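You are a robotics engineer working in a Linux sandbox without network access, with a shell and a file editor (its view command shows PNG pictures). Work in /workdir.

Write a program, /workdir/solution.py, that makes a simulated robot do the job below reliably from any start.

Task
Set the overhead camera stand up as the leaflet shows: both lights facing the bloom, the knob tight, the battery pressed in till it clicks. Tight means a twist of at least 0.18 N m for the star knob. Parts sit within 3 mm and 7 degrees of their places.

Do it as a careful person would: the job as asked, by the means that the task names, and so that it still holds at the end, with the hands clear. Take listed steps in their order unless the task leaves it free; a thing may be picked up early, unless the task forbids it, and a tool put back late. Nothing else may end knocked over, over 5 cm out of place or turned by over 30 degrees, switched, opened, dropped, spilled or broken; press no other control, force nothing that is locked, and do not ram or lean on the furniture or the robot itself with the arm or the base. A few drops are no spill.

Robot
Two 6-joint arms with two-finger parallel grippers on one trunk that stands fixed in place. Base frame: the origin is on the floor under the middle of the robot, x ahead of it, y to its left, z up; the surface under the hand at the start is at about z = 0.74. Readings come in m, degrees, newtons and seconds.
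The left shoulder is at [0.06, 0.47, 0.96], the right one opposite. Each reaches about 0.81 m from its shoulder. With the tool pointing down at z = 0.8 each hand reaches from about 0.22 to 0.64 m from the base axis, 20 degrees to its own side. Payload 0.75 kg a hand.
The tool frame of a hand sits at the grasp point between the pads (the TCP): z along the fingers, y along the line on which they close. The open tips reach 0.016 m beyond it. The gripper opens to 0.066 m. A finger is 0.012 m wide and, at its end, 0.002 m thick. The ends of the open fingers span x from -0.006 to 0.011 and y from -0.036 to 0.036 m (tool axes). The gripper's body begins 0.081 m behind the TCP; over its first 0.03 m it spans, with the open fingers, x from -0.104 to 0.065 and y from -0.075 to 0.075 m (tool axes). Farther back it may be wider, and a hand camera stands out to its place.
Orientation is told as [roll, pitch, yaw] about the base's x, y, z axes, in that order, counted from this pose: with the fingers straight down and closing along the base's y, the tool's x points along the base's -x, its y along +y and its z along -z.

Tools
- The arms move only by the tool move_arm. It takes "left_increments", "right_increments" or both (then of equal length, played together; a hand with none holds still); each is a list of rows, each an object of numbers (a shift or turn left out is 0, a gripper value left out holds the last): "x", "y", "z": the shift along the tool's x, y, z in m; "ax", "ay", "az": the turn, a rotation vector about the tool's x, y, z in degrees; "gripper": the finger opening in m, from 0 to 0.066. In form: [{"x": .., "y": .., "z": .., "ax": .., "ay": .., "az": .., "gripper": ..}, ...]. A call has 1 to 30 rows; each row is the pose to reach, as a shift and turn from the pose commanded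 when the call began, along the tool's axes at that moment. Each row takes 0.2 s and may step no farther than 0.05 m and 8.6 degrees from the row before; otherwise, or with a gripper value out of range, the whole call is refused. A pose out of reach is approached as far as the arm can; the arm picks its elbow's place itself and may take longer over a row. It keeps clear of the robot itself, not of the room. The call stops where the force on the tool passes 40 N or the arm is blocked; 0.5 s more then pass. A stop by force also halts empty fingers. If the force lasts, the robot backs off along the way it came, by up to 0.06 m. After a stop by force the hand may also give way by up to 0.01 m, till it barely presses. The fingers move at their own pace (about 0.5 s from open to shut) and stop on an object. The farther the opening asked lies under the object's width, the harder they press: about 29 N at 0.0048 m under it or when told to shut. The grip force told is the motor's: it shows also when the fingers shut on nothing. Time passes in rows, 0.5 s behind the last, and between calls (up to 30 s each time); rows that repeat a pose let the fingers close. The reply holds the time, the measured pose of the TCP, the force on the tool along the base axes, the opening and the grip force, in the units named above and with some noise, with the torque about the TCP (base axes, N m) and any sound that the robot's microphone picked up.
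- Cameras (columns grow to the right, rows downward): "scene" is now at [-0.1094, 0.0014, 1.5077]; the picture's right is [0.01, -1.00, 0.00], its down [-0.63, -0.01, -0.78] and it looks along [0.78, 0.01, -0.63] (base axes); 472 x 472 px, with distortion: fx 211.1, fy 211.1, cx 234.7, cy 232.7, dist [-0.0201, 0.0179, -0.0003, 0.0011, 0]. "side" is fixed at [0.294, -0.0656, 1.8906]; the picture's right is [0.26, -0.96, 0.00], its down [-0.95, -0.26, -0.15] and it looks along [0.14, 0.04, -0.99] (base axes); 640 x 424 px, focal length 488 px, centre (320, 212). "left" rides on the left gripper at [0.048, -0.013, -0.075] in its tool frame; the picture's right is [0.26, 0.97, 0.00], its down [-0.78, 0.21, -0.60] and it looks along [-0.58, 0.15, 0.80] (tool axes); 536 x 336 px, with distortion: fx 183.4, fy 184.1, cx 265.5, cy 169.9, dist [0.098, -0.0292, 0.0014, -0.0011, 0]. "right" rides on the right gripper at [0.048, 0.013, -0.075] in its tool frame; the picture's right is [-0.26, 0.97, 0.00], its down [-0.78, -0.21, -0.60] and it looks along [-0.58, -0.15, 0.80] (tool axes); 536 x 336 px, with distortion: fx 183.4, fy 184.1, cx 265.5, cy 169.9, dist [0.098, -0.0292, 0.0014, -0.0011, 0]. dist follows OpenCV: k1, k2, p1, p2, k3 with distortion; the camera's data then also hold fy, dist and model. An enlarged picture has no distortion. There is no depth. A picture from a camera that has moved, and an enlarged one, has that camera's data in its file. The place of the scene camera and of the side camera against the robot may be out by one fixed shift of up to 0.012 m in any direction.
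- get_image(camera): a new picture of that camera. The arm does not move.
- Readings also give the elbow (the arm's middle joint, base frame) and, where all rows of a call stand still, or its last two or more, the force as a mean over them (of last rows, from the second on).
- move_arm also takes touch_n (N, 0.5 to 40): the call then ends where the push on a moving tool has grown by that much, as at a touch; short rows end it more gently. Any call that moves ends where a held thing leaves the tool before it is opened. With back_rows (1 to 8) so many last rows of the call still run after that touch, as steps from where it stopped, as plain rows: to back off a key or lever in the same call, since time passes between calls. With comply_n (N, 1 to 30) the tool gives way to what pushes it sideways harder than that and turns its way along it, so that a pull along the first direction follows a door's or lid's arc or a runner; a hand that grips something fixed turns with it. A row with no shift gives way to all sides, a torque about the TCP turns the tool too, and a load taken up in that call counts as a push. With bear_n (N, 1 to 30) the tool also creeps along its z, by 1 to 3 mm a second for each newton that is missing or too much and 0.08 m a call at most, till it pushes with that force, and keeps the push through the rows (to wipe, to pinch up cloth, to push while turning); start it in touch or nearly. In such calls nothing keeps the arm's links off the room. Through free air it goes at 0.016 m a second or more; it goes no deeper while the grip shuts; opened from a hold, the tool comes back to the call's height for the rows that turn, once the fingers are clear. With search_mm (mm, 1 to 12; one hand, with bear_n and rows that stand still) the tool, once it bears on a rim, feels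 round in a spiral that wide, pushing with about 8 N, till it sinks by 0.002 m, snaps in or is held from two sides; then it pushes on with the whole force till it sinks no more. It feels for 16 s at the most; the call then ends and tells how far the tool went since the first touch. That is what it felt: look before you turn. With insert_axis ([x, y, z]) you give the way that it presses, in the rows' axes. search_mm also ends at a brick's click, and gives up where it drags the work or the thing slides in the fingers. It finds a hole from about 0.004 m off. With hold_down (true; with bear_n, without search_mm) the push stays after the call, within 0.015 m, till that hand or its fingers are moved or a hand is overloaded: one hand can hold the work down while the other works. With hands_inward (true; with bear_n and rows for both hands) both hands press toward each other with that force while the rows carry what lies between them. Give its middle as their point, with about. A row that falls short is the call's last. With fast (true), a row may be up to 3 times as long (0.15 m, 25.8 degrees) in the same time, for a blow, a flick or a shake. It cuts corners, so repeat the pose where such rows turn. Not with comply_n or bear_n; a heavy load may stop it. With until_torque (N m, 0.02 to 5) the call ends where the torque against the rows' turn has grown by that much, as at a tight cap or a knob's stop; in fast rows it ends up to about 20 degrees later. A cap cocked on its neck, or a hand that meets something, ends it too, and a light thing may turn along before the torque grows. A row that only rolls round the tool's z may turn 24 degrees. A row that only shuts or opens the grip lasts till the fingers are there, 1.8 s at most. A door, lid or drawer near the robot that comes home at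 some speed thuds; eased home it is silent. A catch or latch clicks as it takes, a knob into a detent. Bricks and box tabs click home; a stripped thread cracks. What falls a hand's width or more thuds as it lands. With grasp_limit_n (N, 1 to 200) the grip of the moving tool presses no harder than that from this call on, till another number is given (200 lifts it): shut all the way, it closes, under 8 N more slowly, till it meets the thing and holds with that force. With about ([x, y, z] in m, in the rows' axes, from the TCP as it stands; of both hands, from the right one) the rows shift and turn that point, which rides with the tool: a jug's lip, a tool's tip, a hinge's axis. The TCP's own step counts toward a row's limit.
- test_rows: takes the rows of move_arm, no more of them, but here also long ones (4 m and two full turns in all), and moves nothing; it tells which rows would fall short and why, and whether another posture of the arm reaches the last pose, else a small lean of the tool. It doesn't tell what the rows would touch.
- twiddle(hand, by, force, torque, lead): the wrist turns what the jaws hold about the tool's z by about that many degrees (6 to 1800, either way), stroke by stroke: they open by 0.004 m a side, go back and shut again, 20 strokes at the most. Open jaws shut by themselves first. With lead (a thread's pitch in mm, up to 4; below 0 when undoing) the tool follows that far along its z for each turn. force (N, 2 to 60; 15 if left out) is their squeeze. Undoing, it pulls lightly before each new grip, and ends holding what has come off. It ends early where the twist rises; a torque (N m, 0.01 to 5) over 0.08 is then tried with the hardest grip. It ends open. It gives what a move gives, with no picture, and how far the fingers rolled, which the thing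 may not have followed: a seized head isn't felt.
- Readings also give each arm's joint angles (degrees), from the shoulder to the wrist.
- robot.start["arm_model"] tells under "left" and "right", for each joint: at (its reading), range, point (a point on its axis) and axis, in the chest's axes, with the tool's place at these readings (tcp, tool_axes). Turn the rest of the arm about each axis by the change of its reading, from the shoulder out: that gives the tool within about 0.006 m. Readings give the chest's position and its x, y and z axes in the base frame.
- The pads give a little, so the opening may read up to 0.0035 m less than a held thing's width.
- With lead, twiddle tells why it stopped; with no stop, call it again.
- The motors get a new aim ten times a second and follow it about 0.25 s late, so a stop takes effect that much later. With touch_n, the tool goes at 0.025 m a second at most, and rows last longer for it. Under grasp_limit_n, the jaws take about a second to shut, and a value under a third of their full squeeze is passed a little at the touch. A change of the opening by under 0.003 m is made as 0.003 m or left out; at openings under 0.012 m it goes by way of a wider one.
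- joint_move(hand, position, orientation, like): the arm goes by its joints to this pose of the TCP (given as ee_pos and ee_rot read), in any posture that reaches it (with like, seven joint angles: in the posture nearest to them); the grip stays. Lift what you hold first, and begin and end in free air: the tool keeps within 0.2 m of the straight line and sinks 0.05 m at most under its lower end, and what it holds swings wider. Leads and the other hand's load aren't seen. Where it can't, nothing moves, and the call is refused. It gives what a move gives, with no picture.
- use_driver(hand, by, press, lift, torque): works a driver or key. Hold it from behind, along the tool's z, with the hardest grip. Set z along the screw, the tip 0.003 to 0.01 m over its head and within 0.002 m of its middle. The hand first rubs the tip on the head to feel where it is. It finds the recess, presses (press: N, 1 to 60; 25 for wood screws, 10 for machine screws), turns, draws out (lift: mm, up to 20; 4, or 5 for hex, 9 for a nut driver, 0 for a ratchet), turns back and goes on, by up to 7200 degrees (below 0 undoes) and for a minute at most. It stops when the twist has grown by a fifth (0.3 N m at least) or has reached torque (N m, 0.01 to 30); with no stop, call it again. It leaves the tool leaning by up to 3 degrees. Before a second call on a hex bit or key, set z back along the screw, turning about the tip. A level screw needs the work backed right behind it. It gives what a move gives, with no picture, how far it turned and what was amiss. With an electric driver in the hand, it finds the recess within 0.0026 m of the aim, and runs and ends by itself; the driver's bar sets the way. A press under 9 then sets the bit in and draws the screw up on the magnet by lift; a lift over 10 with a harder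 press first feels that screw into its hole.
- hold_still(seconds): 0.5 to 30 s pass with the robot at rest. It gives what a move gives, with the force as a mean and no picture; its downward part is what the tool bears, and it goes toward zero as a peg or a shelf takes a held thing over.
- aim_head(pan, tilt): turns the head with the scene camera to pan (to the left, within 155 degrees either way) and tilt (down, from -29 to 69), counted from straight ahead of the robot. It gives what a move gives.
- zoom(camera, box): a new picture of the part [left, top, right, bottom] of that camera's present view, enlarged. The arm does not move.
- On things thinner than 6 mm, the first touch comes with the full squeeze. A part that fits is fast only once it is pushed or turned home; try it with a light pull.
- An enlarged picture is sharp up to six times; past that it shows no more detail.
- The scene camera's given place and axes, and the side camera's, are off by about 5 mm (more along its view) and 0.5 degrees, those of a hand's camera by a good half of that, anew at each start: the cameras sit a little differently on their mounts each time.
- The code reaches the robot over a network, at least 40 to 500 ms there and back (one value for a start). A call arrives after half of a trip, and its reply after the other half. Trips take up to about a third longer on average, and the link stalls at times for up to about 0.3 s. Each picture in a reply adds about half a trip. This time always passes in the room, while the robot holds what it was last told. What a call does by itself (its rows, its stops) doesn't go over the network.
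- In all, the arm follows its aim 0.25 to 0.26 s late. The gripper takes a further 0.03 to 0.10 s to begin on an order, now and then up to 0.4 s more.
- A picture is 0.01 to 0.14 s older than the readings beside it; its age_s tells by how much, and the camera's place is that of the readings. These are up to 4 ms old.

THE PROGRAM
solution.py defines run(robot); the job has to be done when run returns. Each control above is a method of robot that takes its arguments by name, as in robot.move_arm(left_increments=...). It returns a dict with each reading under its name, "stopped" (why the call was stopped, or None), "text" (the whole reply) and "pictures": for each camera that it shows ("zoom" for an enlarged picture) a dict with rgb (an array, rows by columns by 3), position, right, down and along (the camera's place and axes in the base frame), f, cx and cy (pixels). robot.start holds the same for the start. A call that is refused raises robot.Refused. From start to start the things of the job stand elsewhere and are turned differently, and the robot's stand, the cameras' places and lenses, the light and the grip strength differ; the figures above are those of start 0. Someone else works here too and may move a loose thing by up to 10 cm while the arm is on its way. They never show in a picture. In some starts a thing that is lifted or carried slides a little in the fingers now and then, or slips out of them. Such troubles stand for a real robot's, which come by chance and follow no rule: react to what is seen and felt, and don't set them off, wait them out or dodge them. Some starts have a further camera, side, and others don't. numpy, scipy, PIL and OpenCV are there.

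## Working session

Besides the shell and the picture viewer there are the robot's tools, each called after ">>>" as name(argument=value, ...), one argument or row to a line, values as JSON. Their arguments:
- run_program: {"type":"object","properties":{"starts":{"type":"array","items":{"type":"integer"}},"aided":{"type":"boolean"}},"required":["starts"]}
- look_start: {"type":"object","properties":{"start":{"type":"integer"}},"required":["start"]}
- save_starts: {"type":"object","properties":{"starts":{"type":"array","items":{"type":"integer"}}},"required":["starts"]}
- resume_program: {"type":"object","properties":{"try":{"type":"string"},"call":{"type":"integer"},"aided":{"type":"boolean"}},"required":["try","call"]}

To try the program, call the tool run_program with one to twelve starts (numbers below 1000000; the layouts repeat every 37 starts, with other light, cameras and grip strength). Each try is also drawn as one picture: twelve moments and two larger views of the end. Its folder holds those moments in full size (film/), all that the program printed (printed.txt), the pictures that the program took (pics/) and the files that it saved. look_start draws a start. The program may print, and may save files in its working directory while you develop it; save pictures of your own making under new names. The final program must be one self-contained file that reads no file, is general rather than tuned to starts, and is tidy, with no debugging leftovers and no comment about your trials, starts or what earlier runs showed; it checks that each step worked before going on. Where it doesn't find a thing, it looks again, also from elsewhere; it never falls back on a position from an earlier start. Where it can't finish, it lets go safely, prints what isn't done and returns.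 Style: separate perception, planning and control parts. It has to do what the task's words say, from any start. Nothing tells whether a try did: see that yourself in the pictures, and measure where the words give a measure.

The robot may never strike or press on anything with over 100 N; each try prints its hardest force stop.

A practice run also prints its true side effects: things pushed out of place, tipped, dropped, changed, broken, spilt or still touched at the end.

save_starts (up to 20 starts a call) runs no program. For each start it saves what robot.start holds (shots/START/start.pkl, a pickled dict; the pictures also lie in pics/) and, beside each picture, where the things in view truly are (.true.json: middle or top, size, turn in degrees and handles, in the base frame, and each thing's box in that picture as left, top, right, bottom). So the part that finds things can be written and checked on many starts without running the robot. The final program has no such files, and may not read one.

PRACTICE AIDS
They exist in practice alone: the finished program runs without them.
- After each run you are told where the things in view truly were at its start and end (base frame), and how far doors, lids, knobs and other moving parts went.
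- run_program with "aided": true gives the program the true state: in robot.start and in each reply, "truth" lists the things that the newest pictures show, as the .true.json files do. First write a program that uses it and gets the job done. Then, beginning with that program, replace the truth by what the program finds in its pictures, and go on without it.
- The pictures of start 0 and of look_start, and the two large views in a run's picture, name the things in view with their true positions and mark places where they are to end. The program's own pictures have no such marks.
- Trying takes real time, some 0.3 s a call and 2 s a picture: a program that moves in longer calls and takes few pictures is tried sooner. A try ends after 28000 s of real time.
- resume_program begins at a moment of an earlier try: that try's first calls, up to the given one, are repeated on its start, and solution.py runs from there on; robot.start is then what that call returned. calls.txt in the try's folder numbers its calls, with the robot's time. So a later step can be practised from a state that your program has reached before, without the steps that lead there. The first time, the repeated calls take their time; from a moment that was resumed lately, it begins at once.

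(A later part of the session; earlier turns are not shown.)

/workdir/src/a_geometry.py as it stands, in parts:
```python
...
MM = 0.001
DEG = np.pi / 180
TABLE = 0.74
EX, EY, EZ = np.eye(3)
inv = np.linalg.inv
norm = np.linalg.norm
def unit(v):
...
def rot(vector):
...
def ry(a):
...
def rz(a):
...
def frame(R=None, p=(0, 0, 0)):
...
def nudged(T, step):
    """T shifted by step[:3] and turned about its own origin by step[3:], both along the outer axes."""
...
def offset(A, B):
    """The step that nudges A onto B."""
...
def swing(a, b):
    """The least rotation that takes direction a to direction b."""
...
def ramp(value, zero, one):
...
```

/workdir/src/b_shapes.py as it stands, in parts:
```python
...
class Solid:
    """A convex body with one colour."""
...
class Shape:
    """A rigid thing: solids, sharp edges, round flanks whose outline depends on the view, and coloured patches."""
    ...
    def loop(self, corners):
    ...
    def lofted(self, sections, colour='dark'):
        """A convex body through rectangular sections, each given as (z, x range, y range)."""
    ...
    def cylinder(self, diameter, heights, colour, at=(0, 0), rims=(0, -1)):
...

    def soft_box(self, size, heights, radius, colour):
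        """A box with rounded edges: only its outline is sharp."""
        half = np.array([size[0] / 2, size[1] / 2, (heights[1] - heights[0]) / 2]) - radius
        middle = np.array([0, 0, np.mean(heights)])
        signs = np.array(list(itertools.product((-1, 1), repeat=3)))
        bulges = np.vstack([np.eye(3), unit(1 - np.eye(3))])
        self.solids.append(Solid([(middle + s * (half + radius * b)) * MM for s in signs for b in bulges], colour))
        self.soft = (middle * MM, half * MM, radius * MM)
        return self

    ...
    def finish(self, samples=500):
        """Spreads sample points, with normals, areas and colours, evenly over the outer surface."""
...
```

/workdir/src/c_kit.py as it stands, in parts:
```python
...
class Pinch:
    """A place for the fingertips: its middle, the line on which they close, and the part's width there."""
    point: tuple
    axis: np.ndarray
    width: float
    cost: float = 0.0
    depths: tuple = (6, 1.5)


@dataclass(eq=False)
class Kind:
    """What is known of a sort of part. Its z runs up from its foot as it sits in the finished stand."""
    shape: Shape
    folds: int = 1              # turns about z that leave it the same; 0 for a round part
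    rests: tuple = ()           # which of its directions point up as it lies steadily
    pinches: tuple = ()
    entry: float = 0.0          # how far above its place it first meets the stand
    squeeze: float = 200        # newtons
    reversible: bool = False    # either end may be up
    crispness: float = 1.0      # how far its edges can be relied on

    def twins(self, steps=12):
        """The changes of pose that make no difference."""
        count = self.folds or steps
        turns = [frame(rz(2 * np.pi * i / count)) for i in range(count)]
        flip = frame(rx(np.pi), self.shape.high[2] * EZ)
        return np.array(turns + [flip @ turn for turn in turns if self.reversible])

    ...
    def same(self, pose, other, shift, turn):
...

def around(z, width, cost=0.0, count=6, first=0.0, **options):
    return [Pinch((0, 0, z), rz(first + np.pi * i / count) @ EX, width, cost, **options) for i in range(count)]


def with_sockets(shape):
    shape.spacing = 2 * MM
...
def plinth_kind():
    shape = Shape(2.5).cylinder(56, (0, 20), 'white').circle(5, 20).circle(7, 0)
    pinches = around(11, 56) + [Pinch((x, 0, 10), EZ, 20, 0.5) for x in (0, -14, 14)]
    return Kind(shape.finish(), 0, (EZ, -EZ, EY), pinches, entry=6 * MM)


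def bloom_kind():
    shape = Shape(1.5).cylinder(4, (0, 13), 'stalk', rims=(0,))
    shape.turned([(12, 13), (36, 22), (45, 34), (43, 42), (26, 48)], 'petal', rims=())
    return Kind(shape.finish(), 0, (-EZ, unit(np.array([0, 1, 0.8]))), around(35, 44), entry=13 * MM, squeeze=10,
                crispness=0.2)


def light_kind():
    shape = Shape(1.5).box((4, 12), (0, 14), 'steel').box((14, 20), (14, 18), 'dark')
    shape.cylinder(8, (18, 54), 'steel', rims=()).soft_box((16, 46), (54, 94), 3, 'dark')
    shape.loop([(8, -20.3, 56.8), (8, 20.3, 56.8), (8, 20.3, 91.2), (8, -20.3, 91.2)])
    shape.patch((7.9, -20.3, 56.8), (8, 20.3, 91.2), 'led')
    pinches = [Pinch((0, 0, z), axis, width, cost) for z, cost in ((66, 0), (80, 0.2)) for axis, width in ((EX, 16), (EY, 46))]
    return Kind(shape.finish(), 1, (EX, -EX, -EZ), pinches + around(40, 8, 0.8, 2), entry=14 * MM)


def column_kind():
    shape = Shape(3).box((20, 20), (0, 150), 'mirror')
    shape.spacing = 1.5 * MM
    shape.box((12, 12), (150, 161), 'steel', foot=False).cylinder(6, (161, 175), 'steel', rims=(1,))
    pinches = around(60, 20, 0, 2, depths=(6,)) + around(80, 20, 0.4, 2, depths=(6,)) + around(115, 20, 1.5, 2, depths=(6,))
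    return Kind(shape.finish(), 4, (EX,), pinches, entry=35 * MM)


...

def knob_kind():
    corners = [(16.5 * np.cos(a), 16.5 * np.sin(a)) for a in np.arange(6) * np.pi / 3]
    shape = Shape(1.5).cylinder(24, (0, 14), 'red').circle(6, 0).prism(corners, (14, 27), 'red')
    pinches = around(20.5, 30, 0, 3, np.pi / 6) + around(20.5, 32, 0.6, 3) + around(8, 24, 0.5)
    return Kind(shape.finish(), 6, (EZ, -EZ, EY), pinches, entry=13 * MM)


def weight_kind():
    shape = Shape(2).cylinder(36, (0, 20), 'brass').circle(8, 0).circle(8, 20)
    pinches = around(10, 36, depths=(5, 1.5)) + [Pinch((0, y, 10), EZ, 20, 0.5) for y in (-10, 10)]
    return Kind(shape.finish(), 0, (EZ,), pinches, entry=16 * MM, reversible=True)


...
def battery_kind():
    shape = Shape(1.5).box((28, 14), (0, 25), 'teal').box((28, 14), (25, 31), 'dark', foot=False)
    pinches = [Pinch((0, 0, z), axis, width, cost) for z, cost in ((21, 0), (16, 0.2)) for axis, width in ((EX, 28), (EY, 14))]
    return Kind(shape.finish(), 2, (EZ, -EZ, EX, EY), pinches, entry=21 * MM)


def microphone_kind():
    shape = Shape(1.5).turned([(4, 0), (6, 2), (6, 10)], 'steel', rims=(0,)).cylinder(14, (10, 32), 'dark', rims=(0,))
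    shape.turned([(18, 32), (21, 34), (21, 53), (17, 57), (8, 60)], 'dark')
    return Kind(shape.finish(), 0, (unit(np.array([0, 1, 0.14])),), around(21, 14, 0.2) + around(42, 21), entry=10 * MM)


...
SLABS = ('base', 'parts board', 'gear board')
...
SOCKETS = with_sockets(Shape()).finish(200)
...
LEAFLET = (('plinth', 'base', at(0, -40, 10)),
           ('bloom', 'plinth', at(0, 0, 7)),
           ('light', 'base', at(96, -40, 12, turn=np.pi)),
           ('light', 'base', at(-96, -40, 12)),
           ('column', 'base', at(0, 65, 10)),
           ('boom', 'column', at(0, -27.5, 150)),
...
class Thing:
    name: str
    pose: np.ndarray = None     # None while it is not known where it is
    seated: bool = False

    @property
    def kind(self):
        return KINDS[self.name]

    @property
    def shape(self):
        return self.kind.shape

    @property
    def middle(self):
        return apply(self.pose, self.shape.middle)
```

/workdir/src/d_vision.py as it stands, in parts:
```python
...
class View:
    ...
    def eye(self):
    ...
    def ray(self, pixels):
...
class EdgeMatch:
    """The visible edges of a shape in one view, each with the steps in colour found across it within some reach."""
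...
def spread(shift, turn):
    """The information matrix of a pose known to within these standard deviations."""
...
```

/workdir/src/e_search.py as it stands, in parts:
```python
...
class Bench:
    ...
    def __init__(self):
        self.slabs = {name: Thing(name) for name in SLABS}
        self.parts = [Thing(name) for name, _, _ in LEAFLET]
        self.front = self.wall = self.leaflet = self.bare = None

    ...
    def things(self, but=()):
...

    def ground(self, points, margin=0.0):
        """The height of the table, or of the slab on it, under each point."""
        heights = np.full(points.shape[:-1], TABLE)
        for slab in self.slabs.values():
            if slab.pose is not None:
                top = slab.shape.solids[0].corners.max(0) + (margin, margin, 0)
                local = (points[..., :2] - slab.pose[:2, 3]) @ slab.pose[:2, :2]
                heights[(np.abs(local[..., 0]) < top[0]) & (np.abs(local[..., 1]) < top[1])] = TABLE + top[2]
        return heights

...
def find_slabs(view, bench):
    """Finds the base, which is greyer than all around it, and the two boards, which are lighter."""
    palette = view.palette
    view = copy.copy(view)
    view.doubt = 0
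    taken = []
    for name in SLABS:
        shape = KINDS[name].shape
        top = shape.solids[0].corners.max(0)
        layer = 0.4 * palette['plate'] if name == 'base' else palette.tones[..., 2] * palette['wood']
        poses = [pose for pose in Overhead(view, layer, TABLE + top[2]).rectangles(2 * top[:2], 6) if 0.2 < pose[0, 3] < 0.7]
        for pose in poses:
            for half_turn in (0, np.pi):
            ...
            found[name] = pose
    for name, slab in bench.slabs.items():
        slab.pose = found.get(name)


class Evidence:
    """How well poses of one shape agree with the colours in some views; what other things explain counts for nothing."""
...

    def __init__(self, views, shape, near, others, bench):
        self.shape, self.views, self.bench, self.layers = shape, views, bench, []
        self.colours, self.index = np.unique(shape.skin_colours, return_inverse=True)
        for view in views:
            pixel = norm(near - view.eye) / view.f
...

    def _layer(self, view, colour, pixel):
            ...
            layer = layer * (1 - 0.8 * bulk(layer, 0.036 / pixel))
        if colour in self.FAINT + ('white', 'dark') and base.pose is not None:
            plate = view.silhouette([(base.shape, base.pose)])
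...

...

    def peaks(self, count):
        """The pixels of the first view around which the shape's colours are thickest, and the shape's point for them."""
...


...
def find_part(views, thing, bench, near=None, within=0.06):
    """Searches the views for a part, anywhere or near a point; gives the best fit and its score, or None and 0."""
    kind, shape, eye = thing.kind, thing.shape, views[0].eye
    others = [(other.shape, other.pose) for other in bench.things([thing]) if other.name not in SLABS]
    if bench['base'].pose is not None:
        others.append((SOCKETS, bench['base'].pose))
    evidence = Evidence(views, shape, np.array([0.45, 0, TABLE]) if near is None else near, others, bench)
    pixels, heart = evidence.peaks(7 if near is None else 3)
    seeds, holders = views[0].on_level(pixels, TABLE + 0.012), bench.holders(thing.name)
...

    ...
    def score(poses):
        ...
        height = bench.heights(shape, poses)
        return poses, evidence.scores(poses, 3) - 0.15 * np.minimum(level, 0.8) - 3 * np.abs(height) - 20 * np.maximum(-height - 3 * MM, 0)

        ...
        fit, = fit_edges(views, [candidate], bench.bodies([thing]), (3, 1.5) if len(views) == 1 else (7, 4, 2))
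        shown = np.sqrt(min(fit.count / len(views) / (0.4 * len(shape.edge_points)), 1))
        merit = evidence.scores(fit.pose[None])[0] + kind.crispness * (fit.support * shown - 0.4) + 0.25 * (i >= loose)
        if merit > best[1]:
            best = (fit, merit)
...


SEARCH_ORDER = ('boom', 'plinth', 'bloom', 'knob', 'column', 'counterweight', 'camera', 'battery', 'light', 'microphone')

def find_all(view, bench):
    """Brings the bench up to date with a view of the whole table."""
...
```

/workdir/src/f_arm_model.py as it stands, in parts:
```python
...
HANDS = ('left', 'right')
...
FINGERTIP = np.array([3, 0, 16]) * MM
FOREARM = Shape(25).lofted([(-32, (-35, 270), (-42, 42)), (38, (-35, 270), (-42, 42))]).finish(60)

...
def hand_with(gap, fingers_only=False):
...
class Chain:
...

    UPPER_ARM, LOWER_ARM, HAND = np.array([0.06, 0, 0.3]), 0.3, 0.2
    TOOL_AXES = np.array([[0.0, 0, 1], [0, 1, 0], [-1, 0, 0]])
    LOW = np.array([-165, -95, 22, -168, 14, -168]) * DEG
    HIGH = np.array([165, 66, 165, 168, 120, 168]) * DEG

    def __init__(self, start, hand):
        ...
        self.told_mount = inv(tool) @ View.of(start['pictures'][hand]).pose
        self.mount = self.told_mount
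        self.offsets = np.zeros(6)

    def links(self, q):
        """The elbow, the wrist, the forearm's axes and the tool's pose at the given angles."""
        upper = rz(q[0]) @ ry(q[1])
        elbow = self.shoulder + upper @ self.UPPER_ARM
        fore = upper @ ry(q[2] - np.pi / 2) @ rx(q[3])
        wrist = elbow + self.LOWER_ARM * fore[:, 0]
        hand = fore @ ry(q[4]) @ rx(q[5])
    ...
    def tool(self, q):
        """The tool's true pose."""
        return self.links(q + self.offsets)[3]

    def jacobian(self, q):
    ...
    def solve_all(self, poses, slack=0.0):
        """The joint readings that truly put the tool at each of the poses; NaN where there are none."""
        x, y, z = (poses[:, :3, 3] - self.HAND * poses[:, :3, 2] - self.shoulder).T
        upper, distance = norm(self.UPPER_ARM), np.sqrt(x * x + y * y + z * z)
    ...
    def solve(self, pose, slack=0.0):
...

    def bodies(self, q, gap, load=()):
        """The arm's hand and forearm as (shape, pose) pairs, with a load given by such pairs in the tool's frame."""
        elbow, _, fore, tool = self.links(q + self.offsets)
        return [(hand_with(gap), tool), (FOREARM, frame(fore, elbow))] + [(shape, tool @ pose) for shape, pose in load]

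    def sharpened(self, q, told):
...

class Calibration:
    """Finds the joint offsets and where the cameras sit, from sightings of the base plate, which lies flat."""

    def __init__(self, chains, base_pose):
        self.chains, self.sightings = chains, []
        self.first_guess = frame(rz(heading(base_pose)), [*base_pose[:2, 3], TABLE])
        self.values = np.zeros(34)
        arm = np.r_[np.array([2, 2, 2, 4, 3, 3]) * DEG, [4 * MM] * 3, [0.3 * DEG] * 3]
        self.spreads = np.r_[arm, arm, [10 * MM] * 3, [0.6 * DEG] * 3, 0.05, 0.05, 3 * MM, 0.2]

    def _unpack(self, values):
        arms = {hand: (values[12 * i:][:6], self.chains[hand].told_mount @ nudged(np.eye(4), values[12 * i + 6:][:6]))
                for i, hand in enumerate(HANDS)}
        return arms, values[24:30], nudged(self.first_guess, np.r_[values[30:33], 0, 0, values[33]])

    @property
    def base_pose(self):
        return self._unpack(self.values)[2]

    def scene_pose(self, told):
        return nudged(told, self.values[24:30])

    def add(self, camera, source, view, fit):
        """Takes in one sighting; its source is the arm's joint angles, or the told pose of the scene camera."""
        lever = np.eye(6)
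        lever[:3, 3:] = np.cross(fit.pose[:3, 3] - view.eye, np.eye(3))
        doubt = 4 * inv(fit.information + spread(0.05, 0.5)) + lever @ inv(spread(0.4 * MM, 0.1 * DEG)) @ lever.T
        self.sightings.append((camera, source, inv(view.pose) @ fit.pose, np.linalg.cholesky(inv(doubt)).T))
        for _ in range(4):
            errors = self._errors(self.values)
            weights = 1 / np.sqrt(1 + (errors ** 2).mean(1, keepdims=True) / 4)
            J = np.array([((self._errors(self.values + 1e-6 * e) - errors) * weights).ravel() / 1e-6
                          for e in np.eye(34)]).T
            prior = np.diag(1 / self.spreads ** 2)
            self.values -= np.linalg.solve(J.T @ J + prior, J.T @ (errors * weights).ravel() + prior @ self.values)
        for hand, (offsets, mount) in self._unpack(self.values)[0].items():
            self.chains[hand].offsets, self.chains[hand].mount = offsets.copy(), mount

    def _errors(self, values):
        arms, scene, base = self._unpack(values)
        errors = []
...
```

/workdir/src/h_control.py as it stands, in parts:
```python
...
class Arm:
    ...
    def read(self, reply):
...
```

View /tmp/a.png

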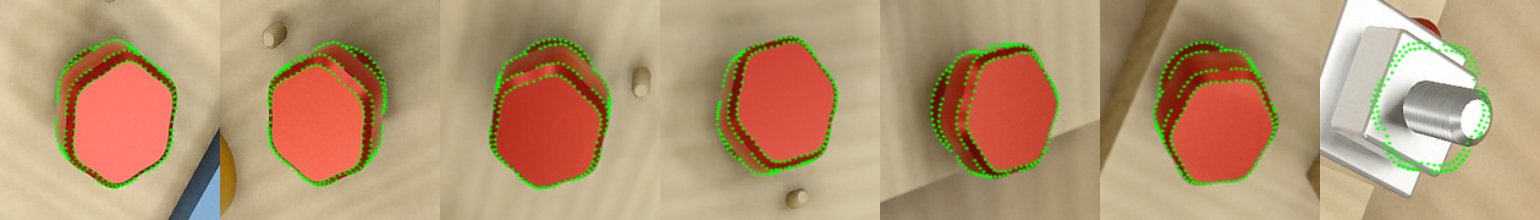

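```bash
cd /workdir && python3 -c "import numpy,scipy,cv2,sys;print(numpy.__version__,scipy.__version__,cv2.__version__,sys.version)"; python3 - <<'EOF'
import re
def sub(f,a,b):
    s=open(f).read(); assert s.count(a)==1,(f,a,s.count(a)); open(f,'w').write(s.replace(a,b))
f='src/c_kit.py'
sub(f,'''    """A place for the fingertips: its middle, the line on which they close, and the part's width there."""''',
'''    """A place for the fingertips: its middle, the line on which they close, the width there, and how far past it they go."""''')
sub(f,'''    pinches: tuple = ()
''','''    pinches: tuple = ()         # one of each set that looks alike
''')
sub(f,'''    squeeze: float = 200        # newtons
''','''    proud: float = 0.0          # how far above its place the fingers have to let go of it
    squeeze: float = 200        # newtons
''')
sub(f,'''def around(z, width, cost=0.0, count=6, first=0.0, **options):
    return [Pinch((0, 0, z), rz(first + np.pi * i / count) @ EX, width, cost, **options) for i in range(count)]


''','')
sub(f,"pinches = around(11, 56) + [Pinch((x, 0, 10), EZ, 20, 0.5) for x in (0, -14, 14)]","pinches = [Pinch((0, 0, 11), EX, 56), Pinch((14, 0, 10), EZ, 20, 0.5)]")
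sub(f,'''    return Kind(shape.finish(), 0, (-EZ, unit(np.array([0, 1, 0.8]))), around(35, 44), entry=13 * MM, squeeze=10,
                crispness=0.2)''','''    rests = (-EZ, unit(np.array([0, 1, 0.8])))
    return Kind(shape.finish(), 0, rests, [Pinch((0, 0, 35), EX, 44)], entry=13 * MM, squeeze=10, crispness=0.2)''')
sub(f,"pinches + around(40, 8, 0.8, 2), entry","pinches + [Pinch((0, 0, 34), axis, 8, 0.8) for axis in (EX, EY)], entry")
sub(f,"pinches = around(60, 20, 0, 2, depths=(6,)) + around(80, 20, 0.4, 2, depths=(6,)) + around(115, 20, 1.5, 2, depths=(6,))",
"pinches = [Pinch((0, 0, z), EX, 20, cost, (6,)) for z, cost in ((60, 0), (80, 0.4), (115, 1.5))]")
s=open(f).read()
a=s.index('def knob_kind'); b=s.index('def weight_kind')
s=s[:a]+'''def knob_kind():
    shape = Shape(1.5).cylinder(24, (0, 12), 'red', rims=(0,)).lobed(6, 0.8, ((15.65, 13), (15.65, 24), (14.05, 27)), 'red')
    pinches = [Pinch((0, 0, 19), EY, 30.5, depths=(4, 0)), Pinch((0, 0, 19), EX, 32.5, 0.6, (4, 0)), Pinch((0, 0, 6), EX, 24, 0.5)]
    return Kind(shape.finish(), 6, (EZ, -EZ, EY), pinches, entry=13 * MM, screwed=True)


'''+s[b:]
open(f,'w').write(s)
sub(f,'''    crispness: float''','''    screwed: bool = False
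    crispness: float''')
sub(f,"pinches = around(10, 36, depths=(5, 1.5)) + [Pinch((0, y, 10), EZ, 20, 0.5) for y in (-10, 10)]","pinches = [Pinch((0, 0, 10), EX, 36.5, depths=(5, 1.5)), Pinch((0, 10, 10), EZ, 20, 0.5)]")
sub(f,"Shape(2).cylinder(36, (0, 20), 'brass')","Shape(2).cylinder(36.5, (0, 20), 'brass')")
sub(f,"pinches, entry=21 * MM)","pinches, entry=21 * MM, proud=12 * MM)")
sub(f,"(unit(np.array([0, 1, 0.14])),), around(21, 14, 0.2) + around(42, 21), entry","(EY,), [Pinch((0, 0, 21), EX, 14, 0.2), Pinch((0, 0, 42), EX, 21)], entry")
sub(f,'''    seated: bool = False
''','''    parent: 'Thing' = None      # what it sits on, once it is fitted
''')
s=open(f).read()
s+='''

@dataclass(eq=False)
class Step:
    """One of the leaflet's steps."""
    name: str
    parent: Thing
    place: np.ndarray
    part: Thing = None          # the part that has been fitted

    @property
    def target(self):
        return self.parent.pose @ self.place
'''
open(f,'w').write(s)
sub('src/b_shapes.py','''    def soft_box(''','''    def lobed(self, count, depth, profile, colour, rounding=6):
        """A wavy body about z from (mean radius, z) pairs, the first two of which bound its upright flank."""
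        a = np.arange(4 * count) * np.pi / (2 * count)
        out = np.c_[np.cos(a), np.sin(a)]
        rings = [np.c_[out * (radius + depth * np.cos(count * a))[:, None], np.full(len(a), z)] for radius, z in profile]
        self.solids.append(Solid(np.vstack(rings) * MM, colour))
        for lobe in out[::4] * (profile[0][0] + depth - rounding):
            self.flanks.append(np.array([*lobe, rounding, profile[0][1], rounding, profile[1][1]]) * MM)
        for ring in rings:
            self.loop(ring)
        return self

    def soft_box(''')
f='src/e_search.py'
sub(f,'''        self.front = self.wall''','''        self.steps = [Step(name, self[parent], place) for name, parent, place in LEAFLET]
        self.front = self.wall''')
sub(f,'''    def ground(self''','''    def riders(self, thing):
        """All the parts that are fitted on a thing."""
        return [rider for part in self.parts if part.parent is thing for rider in [part, *self.riders(part)]]

    def shift(self, thing, pose):
        """Moves a thing together with all that is fitted on it."""
        for rider in self.riders(thing):
            rider.pose = pose @ inv(thing.pose) @ rider.pose
        thing.pose = pose

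    def ground(self''')
sub(f,'''    for name, slab in bench.slabs.items():
        slab.pose = found.get(name)
''','''    for name, pose in found.items():
        if bench[name].pose is None or not bench[name].kind.same(pose, bench[name].pose, 2.5 * MM, 1 * DEG):
            bench.shift(bench[name], pose)
    return len(found) == len(SLABS)
''')
sub(f,'''    """Finds the base, which is greyer than all around it, and the two boards, which are lighter."""''','''    """Finds the base, which is greyer than all around it, and the two boards, which are lighter; says if it found all."""''')
sub(f,'''        return poses, evidence.scores(poses, 3) - 0.15 * np.minimum(level, 0.8) - 3 * np.abs(height) - 20 * np.maximum(-height - 3 * MM, 0)''',
'''        odd = 0.15 * np.minimum(level, 0.8) + 3 * np.minimum(np.abs(height), 0.05) + 20 * np.maximum(-height - 3 * MM, 0)
        return poses, evidence.scores(poses, 3) - odd''')
sub(f,'''        shown = np.sqrt(min(fit.count / len(views) / (0.4 * len(shape.edge_points)), 1))
        merit = evidence.scores(fit.pose[None])[0] + kind.crispness * (fit.support * shown - 0.4) + 0.25 * (i >= loose)
''','''        merit = evidence.merit(kind, fit) + 0.25 * (i >= loose) - 0.1 * ramp((rests @ fit.pose[2, :3]).max(), 0, -1)
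''')
sub(f,'''    def peaks(self''','''    def merit(self, kind, fit):
        """How well both the colours and the edges bear out a fit; above 0 for a likely one."""
        shown = np.sqrt(min(fit.count / len(self.views) / (0.4 * len(self.shape.edge_points)), 1))
        return self.scores(fit.pose[None])[0] + kind.crispness * (fit.support * shown - 0.4)

    def peaks(self''')
sub(f,'''    def __init__(self, views, shape, near, others, bench):
        self.shape, self.views, self.bench, self.layers = shape, views, bench, []
        self.colours, self.index = np.unique(shape.skin_colours, return_inverse=True)
''','''    def __init__(self, views, thing, near, bench):
        self.shape, self.views, self.bench, self.layers = thing.shape, views, bench, []
        self.colours, self.index = np.unique(thing.shape.skin_colours, return_inverse=True)
        others = bench.bodies([thing, *bench.slabs.values()]) + [(SOCKETS, bench['base'].pose)]
''')
sub(f,'''    others = [(other.shape, other.pose) for other in bench.things([thing]) if other.name not in SLABS]
    if bench['base'].pose is not None:
        others.append((SOCKETS, bench['base'].pose))
    evidence = Evidence(views, shape, np.array([0.45, 0, TABLE]) if near is None else near, others, bench)
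''','''    evidence = Evidence(views, thing, np.array([0.45, 0, TABLE]) if near is None else near, bench)
''')
sub(f,"('white', 'dark') and base.pose is not None:","('white', 'dark'):")
s=open(f).read(); a=s.index('def find_all')
s=s[:a]+'''def find_parts(view, bench, parts):
    """Searches a view of the whole table for the parts, the plainest first; those that do not show get no pose."""
    for part in parts:
        part.pose = None
    for part in sorted(parts, key=lambda part: SEARCH_ORDER.index(part.name)):
        fit, merit = find_part([view], part, bench)
        part.pose = fit.pose if merit > 0.1 else None
'''
open(f,'w').write(s)
s=open('src/d_vision.py').read()
s+='''

def caught(view, shape, pose, reach=9 * DEG):
    """The view, turned about its eye so that a shape falls on the strongest edges within reach of where it should be."""
    slopes = [cv2.Sobel(view.smooth, -1, *axis) / 8 for axis in ((1, 0), (0, 1))]
    layers = np.array([cv2.GaussianBlur(np.minimum(norm(slopes[0] * np.cos(a) + slopes[1] * np.sin(a), axis=2), 10)
                                        .astype(np.float32), (0, 0), 2) for a in np.arange(8) * np.pi / 8])
    layers = np.pad(layers - layers.mean(0), ((0, 0), (1, 1), (1, 1)))
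    steps = np.arange(-reach * view.f, reach * view.f, 3)
    shifts, found = np.array(list(itertools.product(steps, steps))), []
    for roll in np.arange(-6, 7, 2) * DEG:
        trial = copy.copy(view)
        trial.pose = frame(rot(roll * unit(pose[:3, 3] - view.eye)) @ view.pose[:3, :3], view.eye)
        match = EdgeMatch(trial, shape, pose, (), 1)
        if len(match.points):
            layer = np.round(np.arctan2(match.across[:, 1], match.across[:, 0]) * 8 / np.pi).astype(int) % 8
            pixels = np.clip(match.pixels + shifts[:, None] + 1.5, 0, view.size + 1).astype(int)
            scores = layers[layer, pixels[..., 1], pixels[..., 0]].mean(1)
            middle = match.pixels.mean(0)
            turn = swing(trial.ray(middle + shifts[scores.argmax()]), trial.ray(middle))
            trial.pose = frame(turn @ trial.pose[:3, :3], view.eye)
            found.append((scores.max(), trial))
    return max(found, key=lambda entry: entry[0], default=(0, view))[1]
'''
open('src/d_vision.py','w').write(s)

f='src/f_arm_model.py'
sub(f,'''FOREARM = ''','''UPPER_ARM = Shape(25).lofted([(40, (-35, 35), (-50, 50)), (330, (-35, 90), (-50, 50))]).finish(60)
FOREARM = ''')
sub(f,'''    UPPER_ARM, LOWER_ARM, HAND =''','''    UPPER, LOWER, HAND =''')
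s=open(f).read().replace('self.UPPER_ARM','self.UPPER').replace('self.LOWER_ARM','self.LOWER'); open(f,'w').write(s)
sub(f,"[165, 66, 165,","[165, 66, 145,")
sub(f,'''        self.mount = self.told_mount
        self.offsets = np.zeros(6)
''','''        self.adjust(np.zeros(17))

    def adjust(self, errors):
        """Takes on six joint offsets, a nudge of the camera on its mount, and a shift and tilt of the whole arm."""
        self.offsets = errors[:6].copy()
        self.mount = self.told_mount @ nudged(np.eye(4), errors[6:12])
        self.stand = frame(rot([*errors[15:17], 0]), self.shoulder + errors[12:15]) @ frame(p=-self.shoulder)
''')
sub(f,'''        return self.links(q + self.offsets)[3]
''','''        return self.stand @ self.links(q + self.offsets)[3]

    def camera(self, q):
        return self.tool(q) @ self.mount
''')
sub(f,'''        x, y, z = (poses''','''        poses = inv(self.stand) @ poses
        x, y, z = (poses''')
sub(f,'''    def bodies(self, q, gap, load=()):
        """The arm's hand and forearm as (shape, pose) pairs, with a load given by such pairs in the tool's frame."""
        elbow, _, fore, tool = self.links(q + self.offsets)
        return [(hand_with(gap), tool), (FOREARM, frame(fore, elbow))] + [(shape, tool @ pose) for shape, pose in load]
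''','''    def strain(self, q):
        """A cost that grows as joints near their limits, and is endless where there are no angles."""
        slack = np.minimum(q - self.LOW, self.HIGH - q)
        cost = (ramp(slack, np.array([10, 10, 28, 20, 20, 20]) * DEG, 0) ** 2).sum(-1) + 0.1 * (q[..., [3, 5]] ** 2).sum(-1) / 4
        return np.where(np.isnan(cost), np.inf, cost)

    def bodies(self, q, gap):
        """The hand and the forearm as (shape, pose) pairs."""
        elbow, _, fore, tool = self.links(q + self.offsets)
        return [(hand_with(gap), self.stand @ tool), (FOREARM, self.stand @ frame(fore, elbow))]

    def upper_arm(self, q):
        return UPPER_ARM, frame(rz(q[0]) @ ry(q[1]), self.shoulder)
''')
s=open(f).read(); a=s.index('class Calibration')
s=s[:a]+'''class Calibration:
    """Finds the errors of both arms and of the scene camera from sightings of the slabs, which lie flat on the table."""

    ARM = np.r_[np.array([2, 2, 2, 4, 3, 3]) * DEG, [1.5 * MM] * 3, [0.2 * DEG] * 3, np.array([5, 3, 3]) * MM, [0.4 * DEG] * 2]
    SPREADS = np.r_[ARM, ARM, [8 * MM] * 3, [0.6 * DEG] * 3, [0.05, 0.05, 0.2] * 3]
    FIELDS = dict(zip((*HANDS, 'scene', *SLABS), np.split(np.arange(49), [17, 34, 40, 43, 46])))

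    def __init__(self, chains, bench):
        self.chains, self.bench, self.sightings = chains, bench, []
        self.first_guesses = {name: bench[name].pose for name in SLABS}
        self.values = np.zeros(len(self.SPREADS))
        self._hand_out()

    @property
    def scene_error(self):
        return self.values[self.FIELDS['scene']]

    def add(self, camera, source, slab, view, fit):
        """Takes in one sighting; its source is the arm's joint angles, or the told pose of the scene camera."""
        lever = np.eye(6)
        lever[:3, 3:] = np.cross(fit.pose[:3, 3] - view.eye, np.eye(3))
        doubt = 2 * inv(fit.information + spread(0.05, 0.5)) + lever @ inv(spread(0.3 * MM, 0.08 * DEG)) @ lever.T
        self.sightings.append((camera, source, slab, inv(view.pose) @ fit.pose, np.linalg.cholesky(inv(doubt)).T))
        for _ in range(3):
            information, pull = np.diag(self.SPREADS ** -2.0), -self.values / self.SPREADS ** 2
            for sighting in self.sightings:
                index = np.r_[self.FIELDS[sighting[0]], self.FIELDS[sighting[2]]]
                error = self._error(self.values, *sighting)
                J = np.array([self._error(self.values + step, *sighting) - error for step in 1e-6 * np.eye(49)[index]]) / 1e-6
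                weight = 1 / (1 + (error ** 2).mean() / 4)
                information[np.ix_(index, index)] += weight * J @ J.T
                pull[index] -= weight * J @ error
            self.values += np.linalg.solve(information, pull)
        self._hand_out()

    def agreeing(self, camera):
        """How many of a camera's sightings agree with the outcome."""
        return sum((self._error(self.values, *sighting) ** 2).mean() < 6 for sighting in self.sightings if sighting[0] == camera)

    def _slab(self, values, name):
        x, y, turn = values[self.FIELDS[name]]
        return nudged(self.first_guesses[name], np.array([x, y, 0, 0, 0, turn]))

    def _error(self, values, camera, source, slab, seen, whitening):
        if camera in HANDS:
            self.chains[camera].adjust(values[self.FIELDS[camera]])
            pose = self.chains[camera].camera(source)
        else:
            pose = nudged(source, values[self.FIELDS[camera]])
        return whitening @ offset(self._slab(values, slab), pose @ seen)

    def _hand_out(self):
        for hand, chain in self.chains.items():
            chain.adjust(self.values[self.FIELDS[hand]])
        for name in SLABS:
            self.bench[name].pose = self._slab(self.values, name)
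'''
open(f,'w').write(s)
EOF
grep -n "def nudged" -A3 src/a_geometry.py
```

```text
2.3.5 1.16.1 4.12.0 3.13.15 (main, Aug  5 2026, 12:25:43) [GCC 15.3.0]
92:def nudged(T, step):
93-    """T shifted by step[:3] and turned about its own origin by step[3:], both along the outer axes."""
94-    return frame(rot(step[3:]) @ T[:3, :3], T[:3, 3] + step[:3])
95-
```

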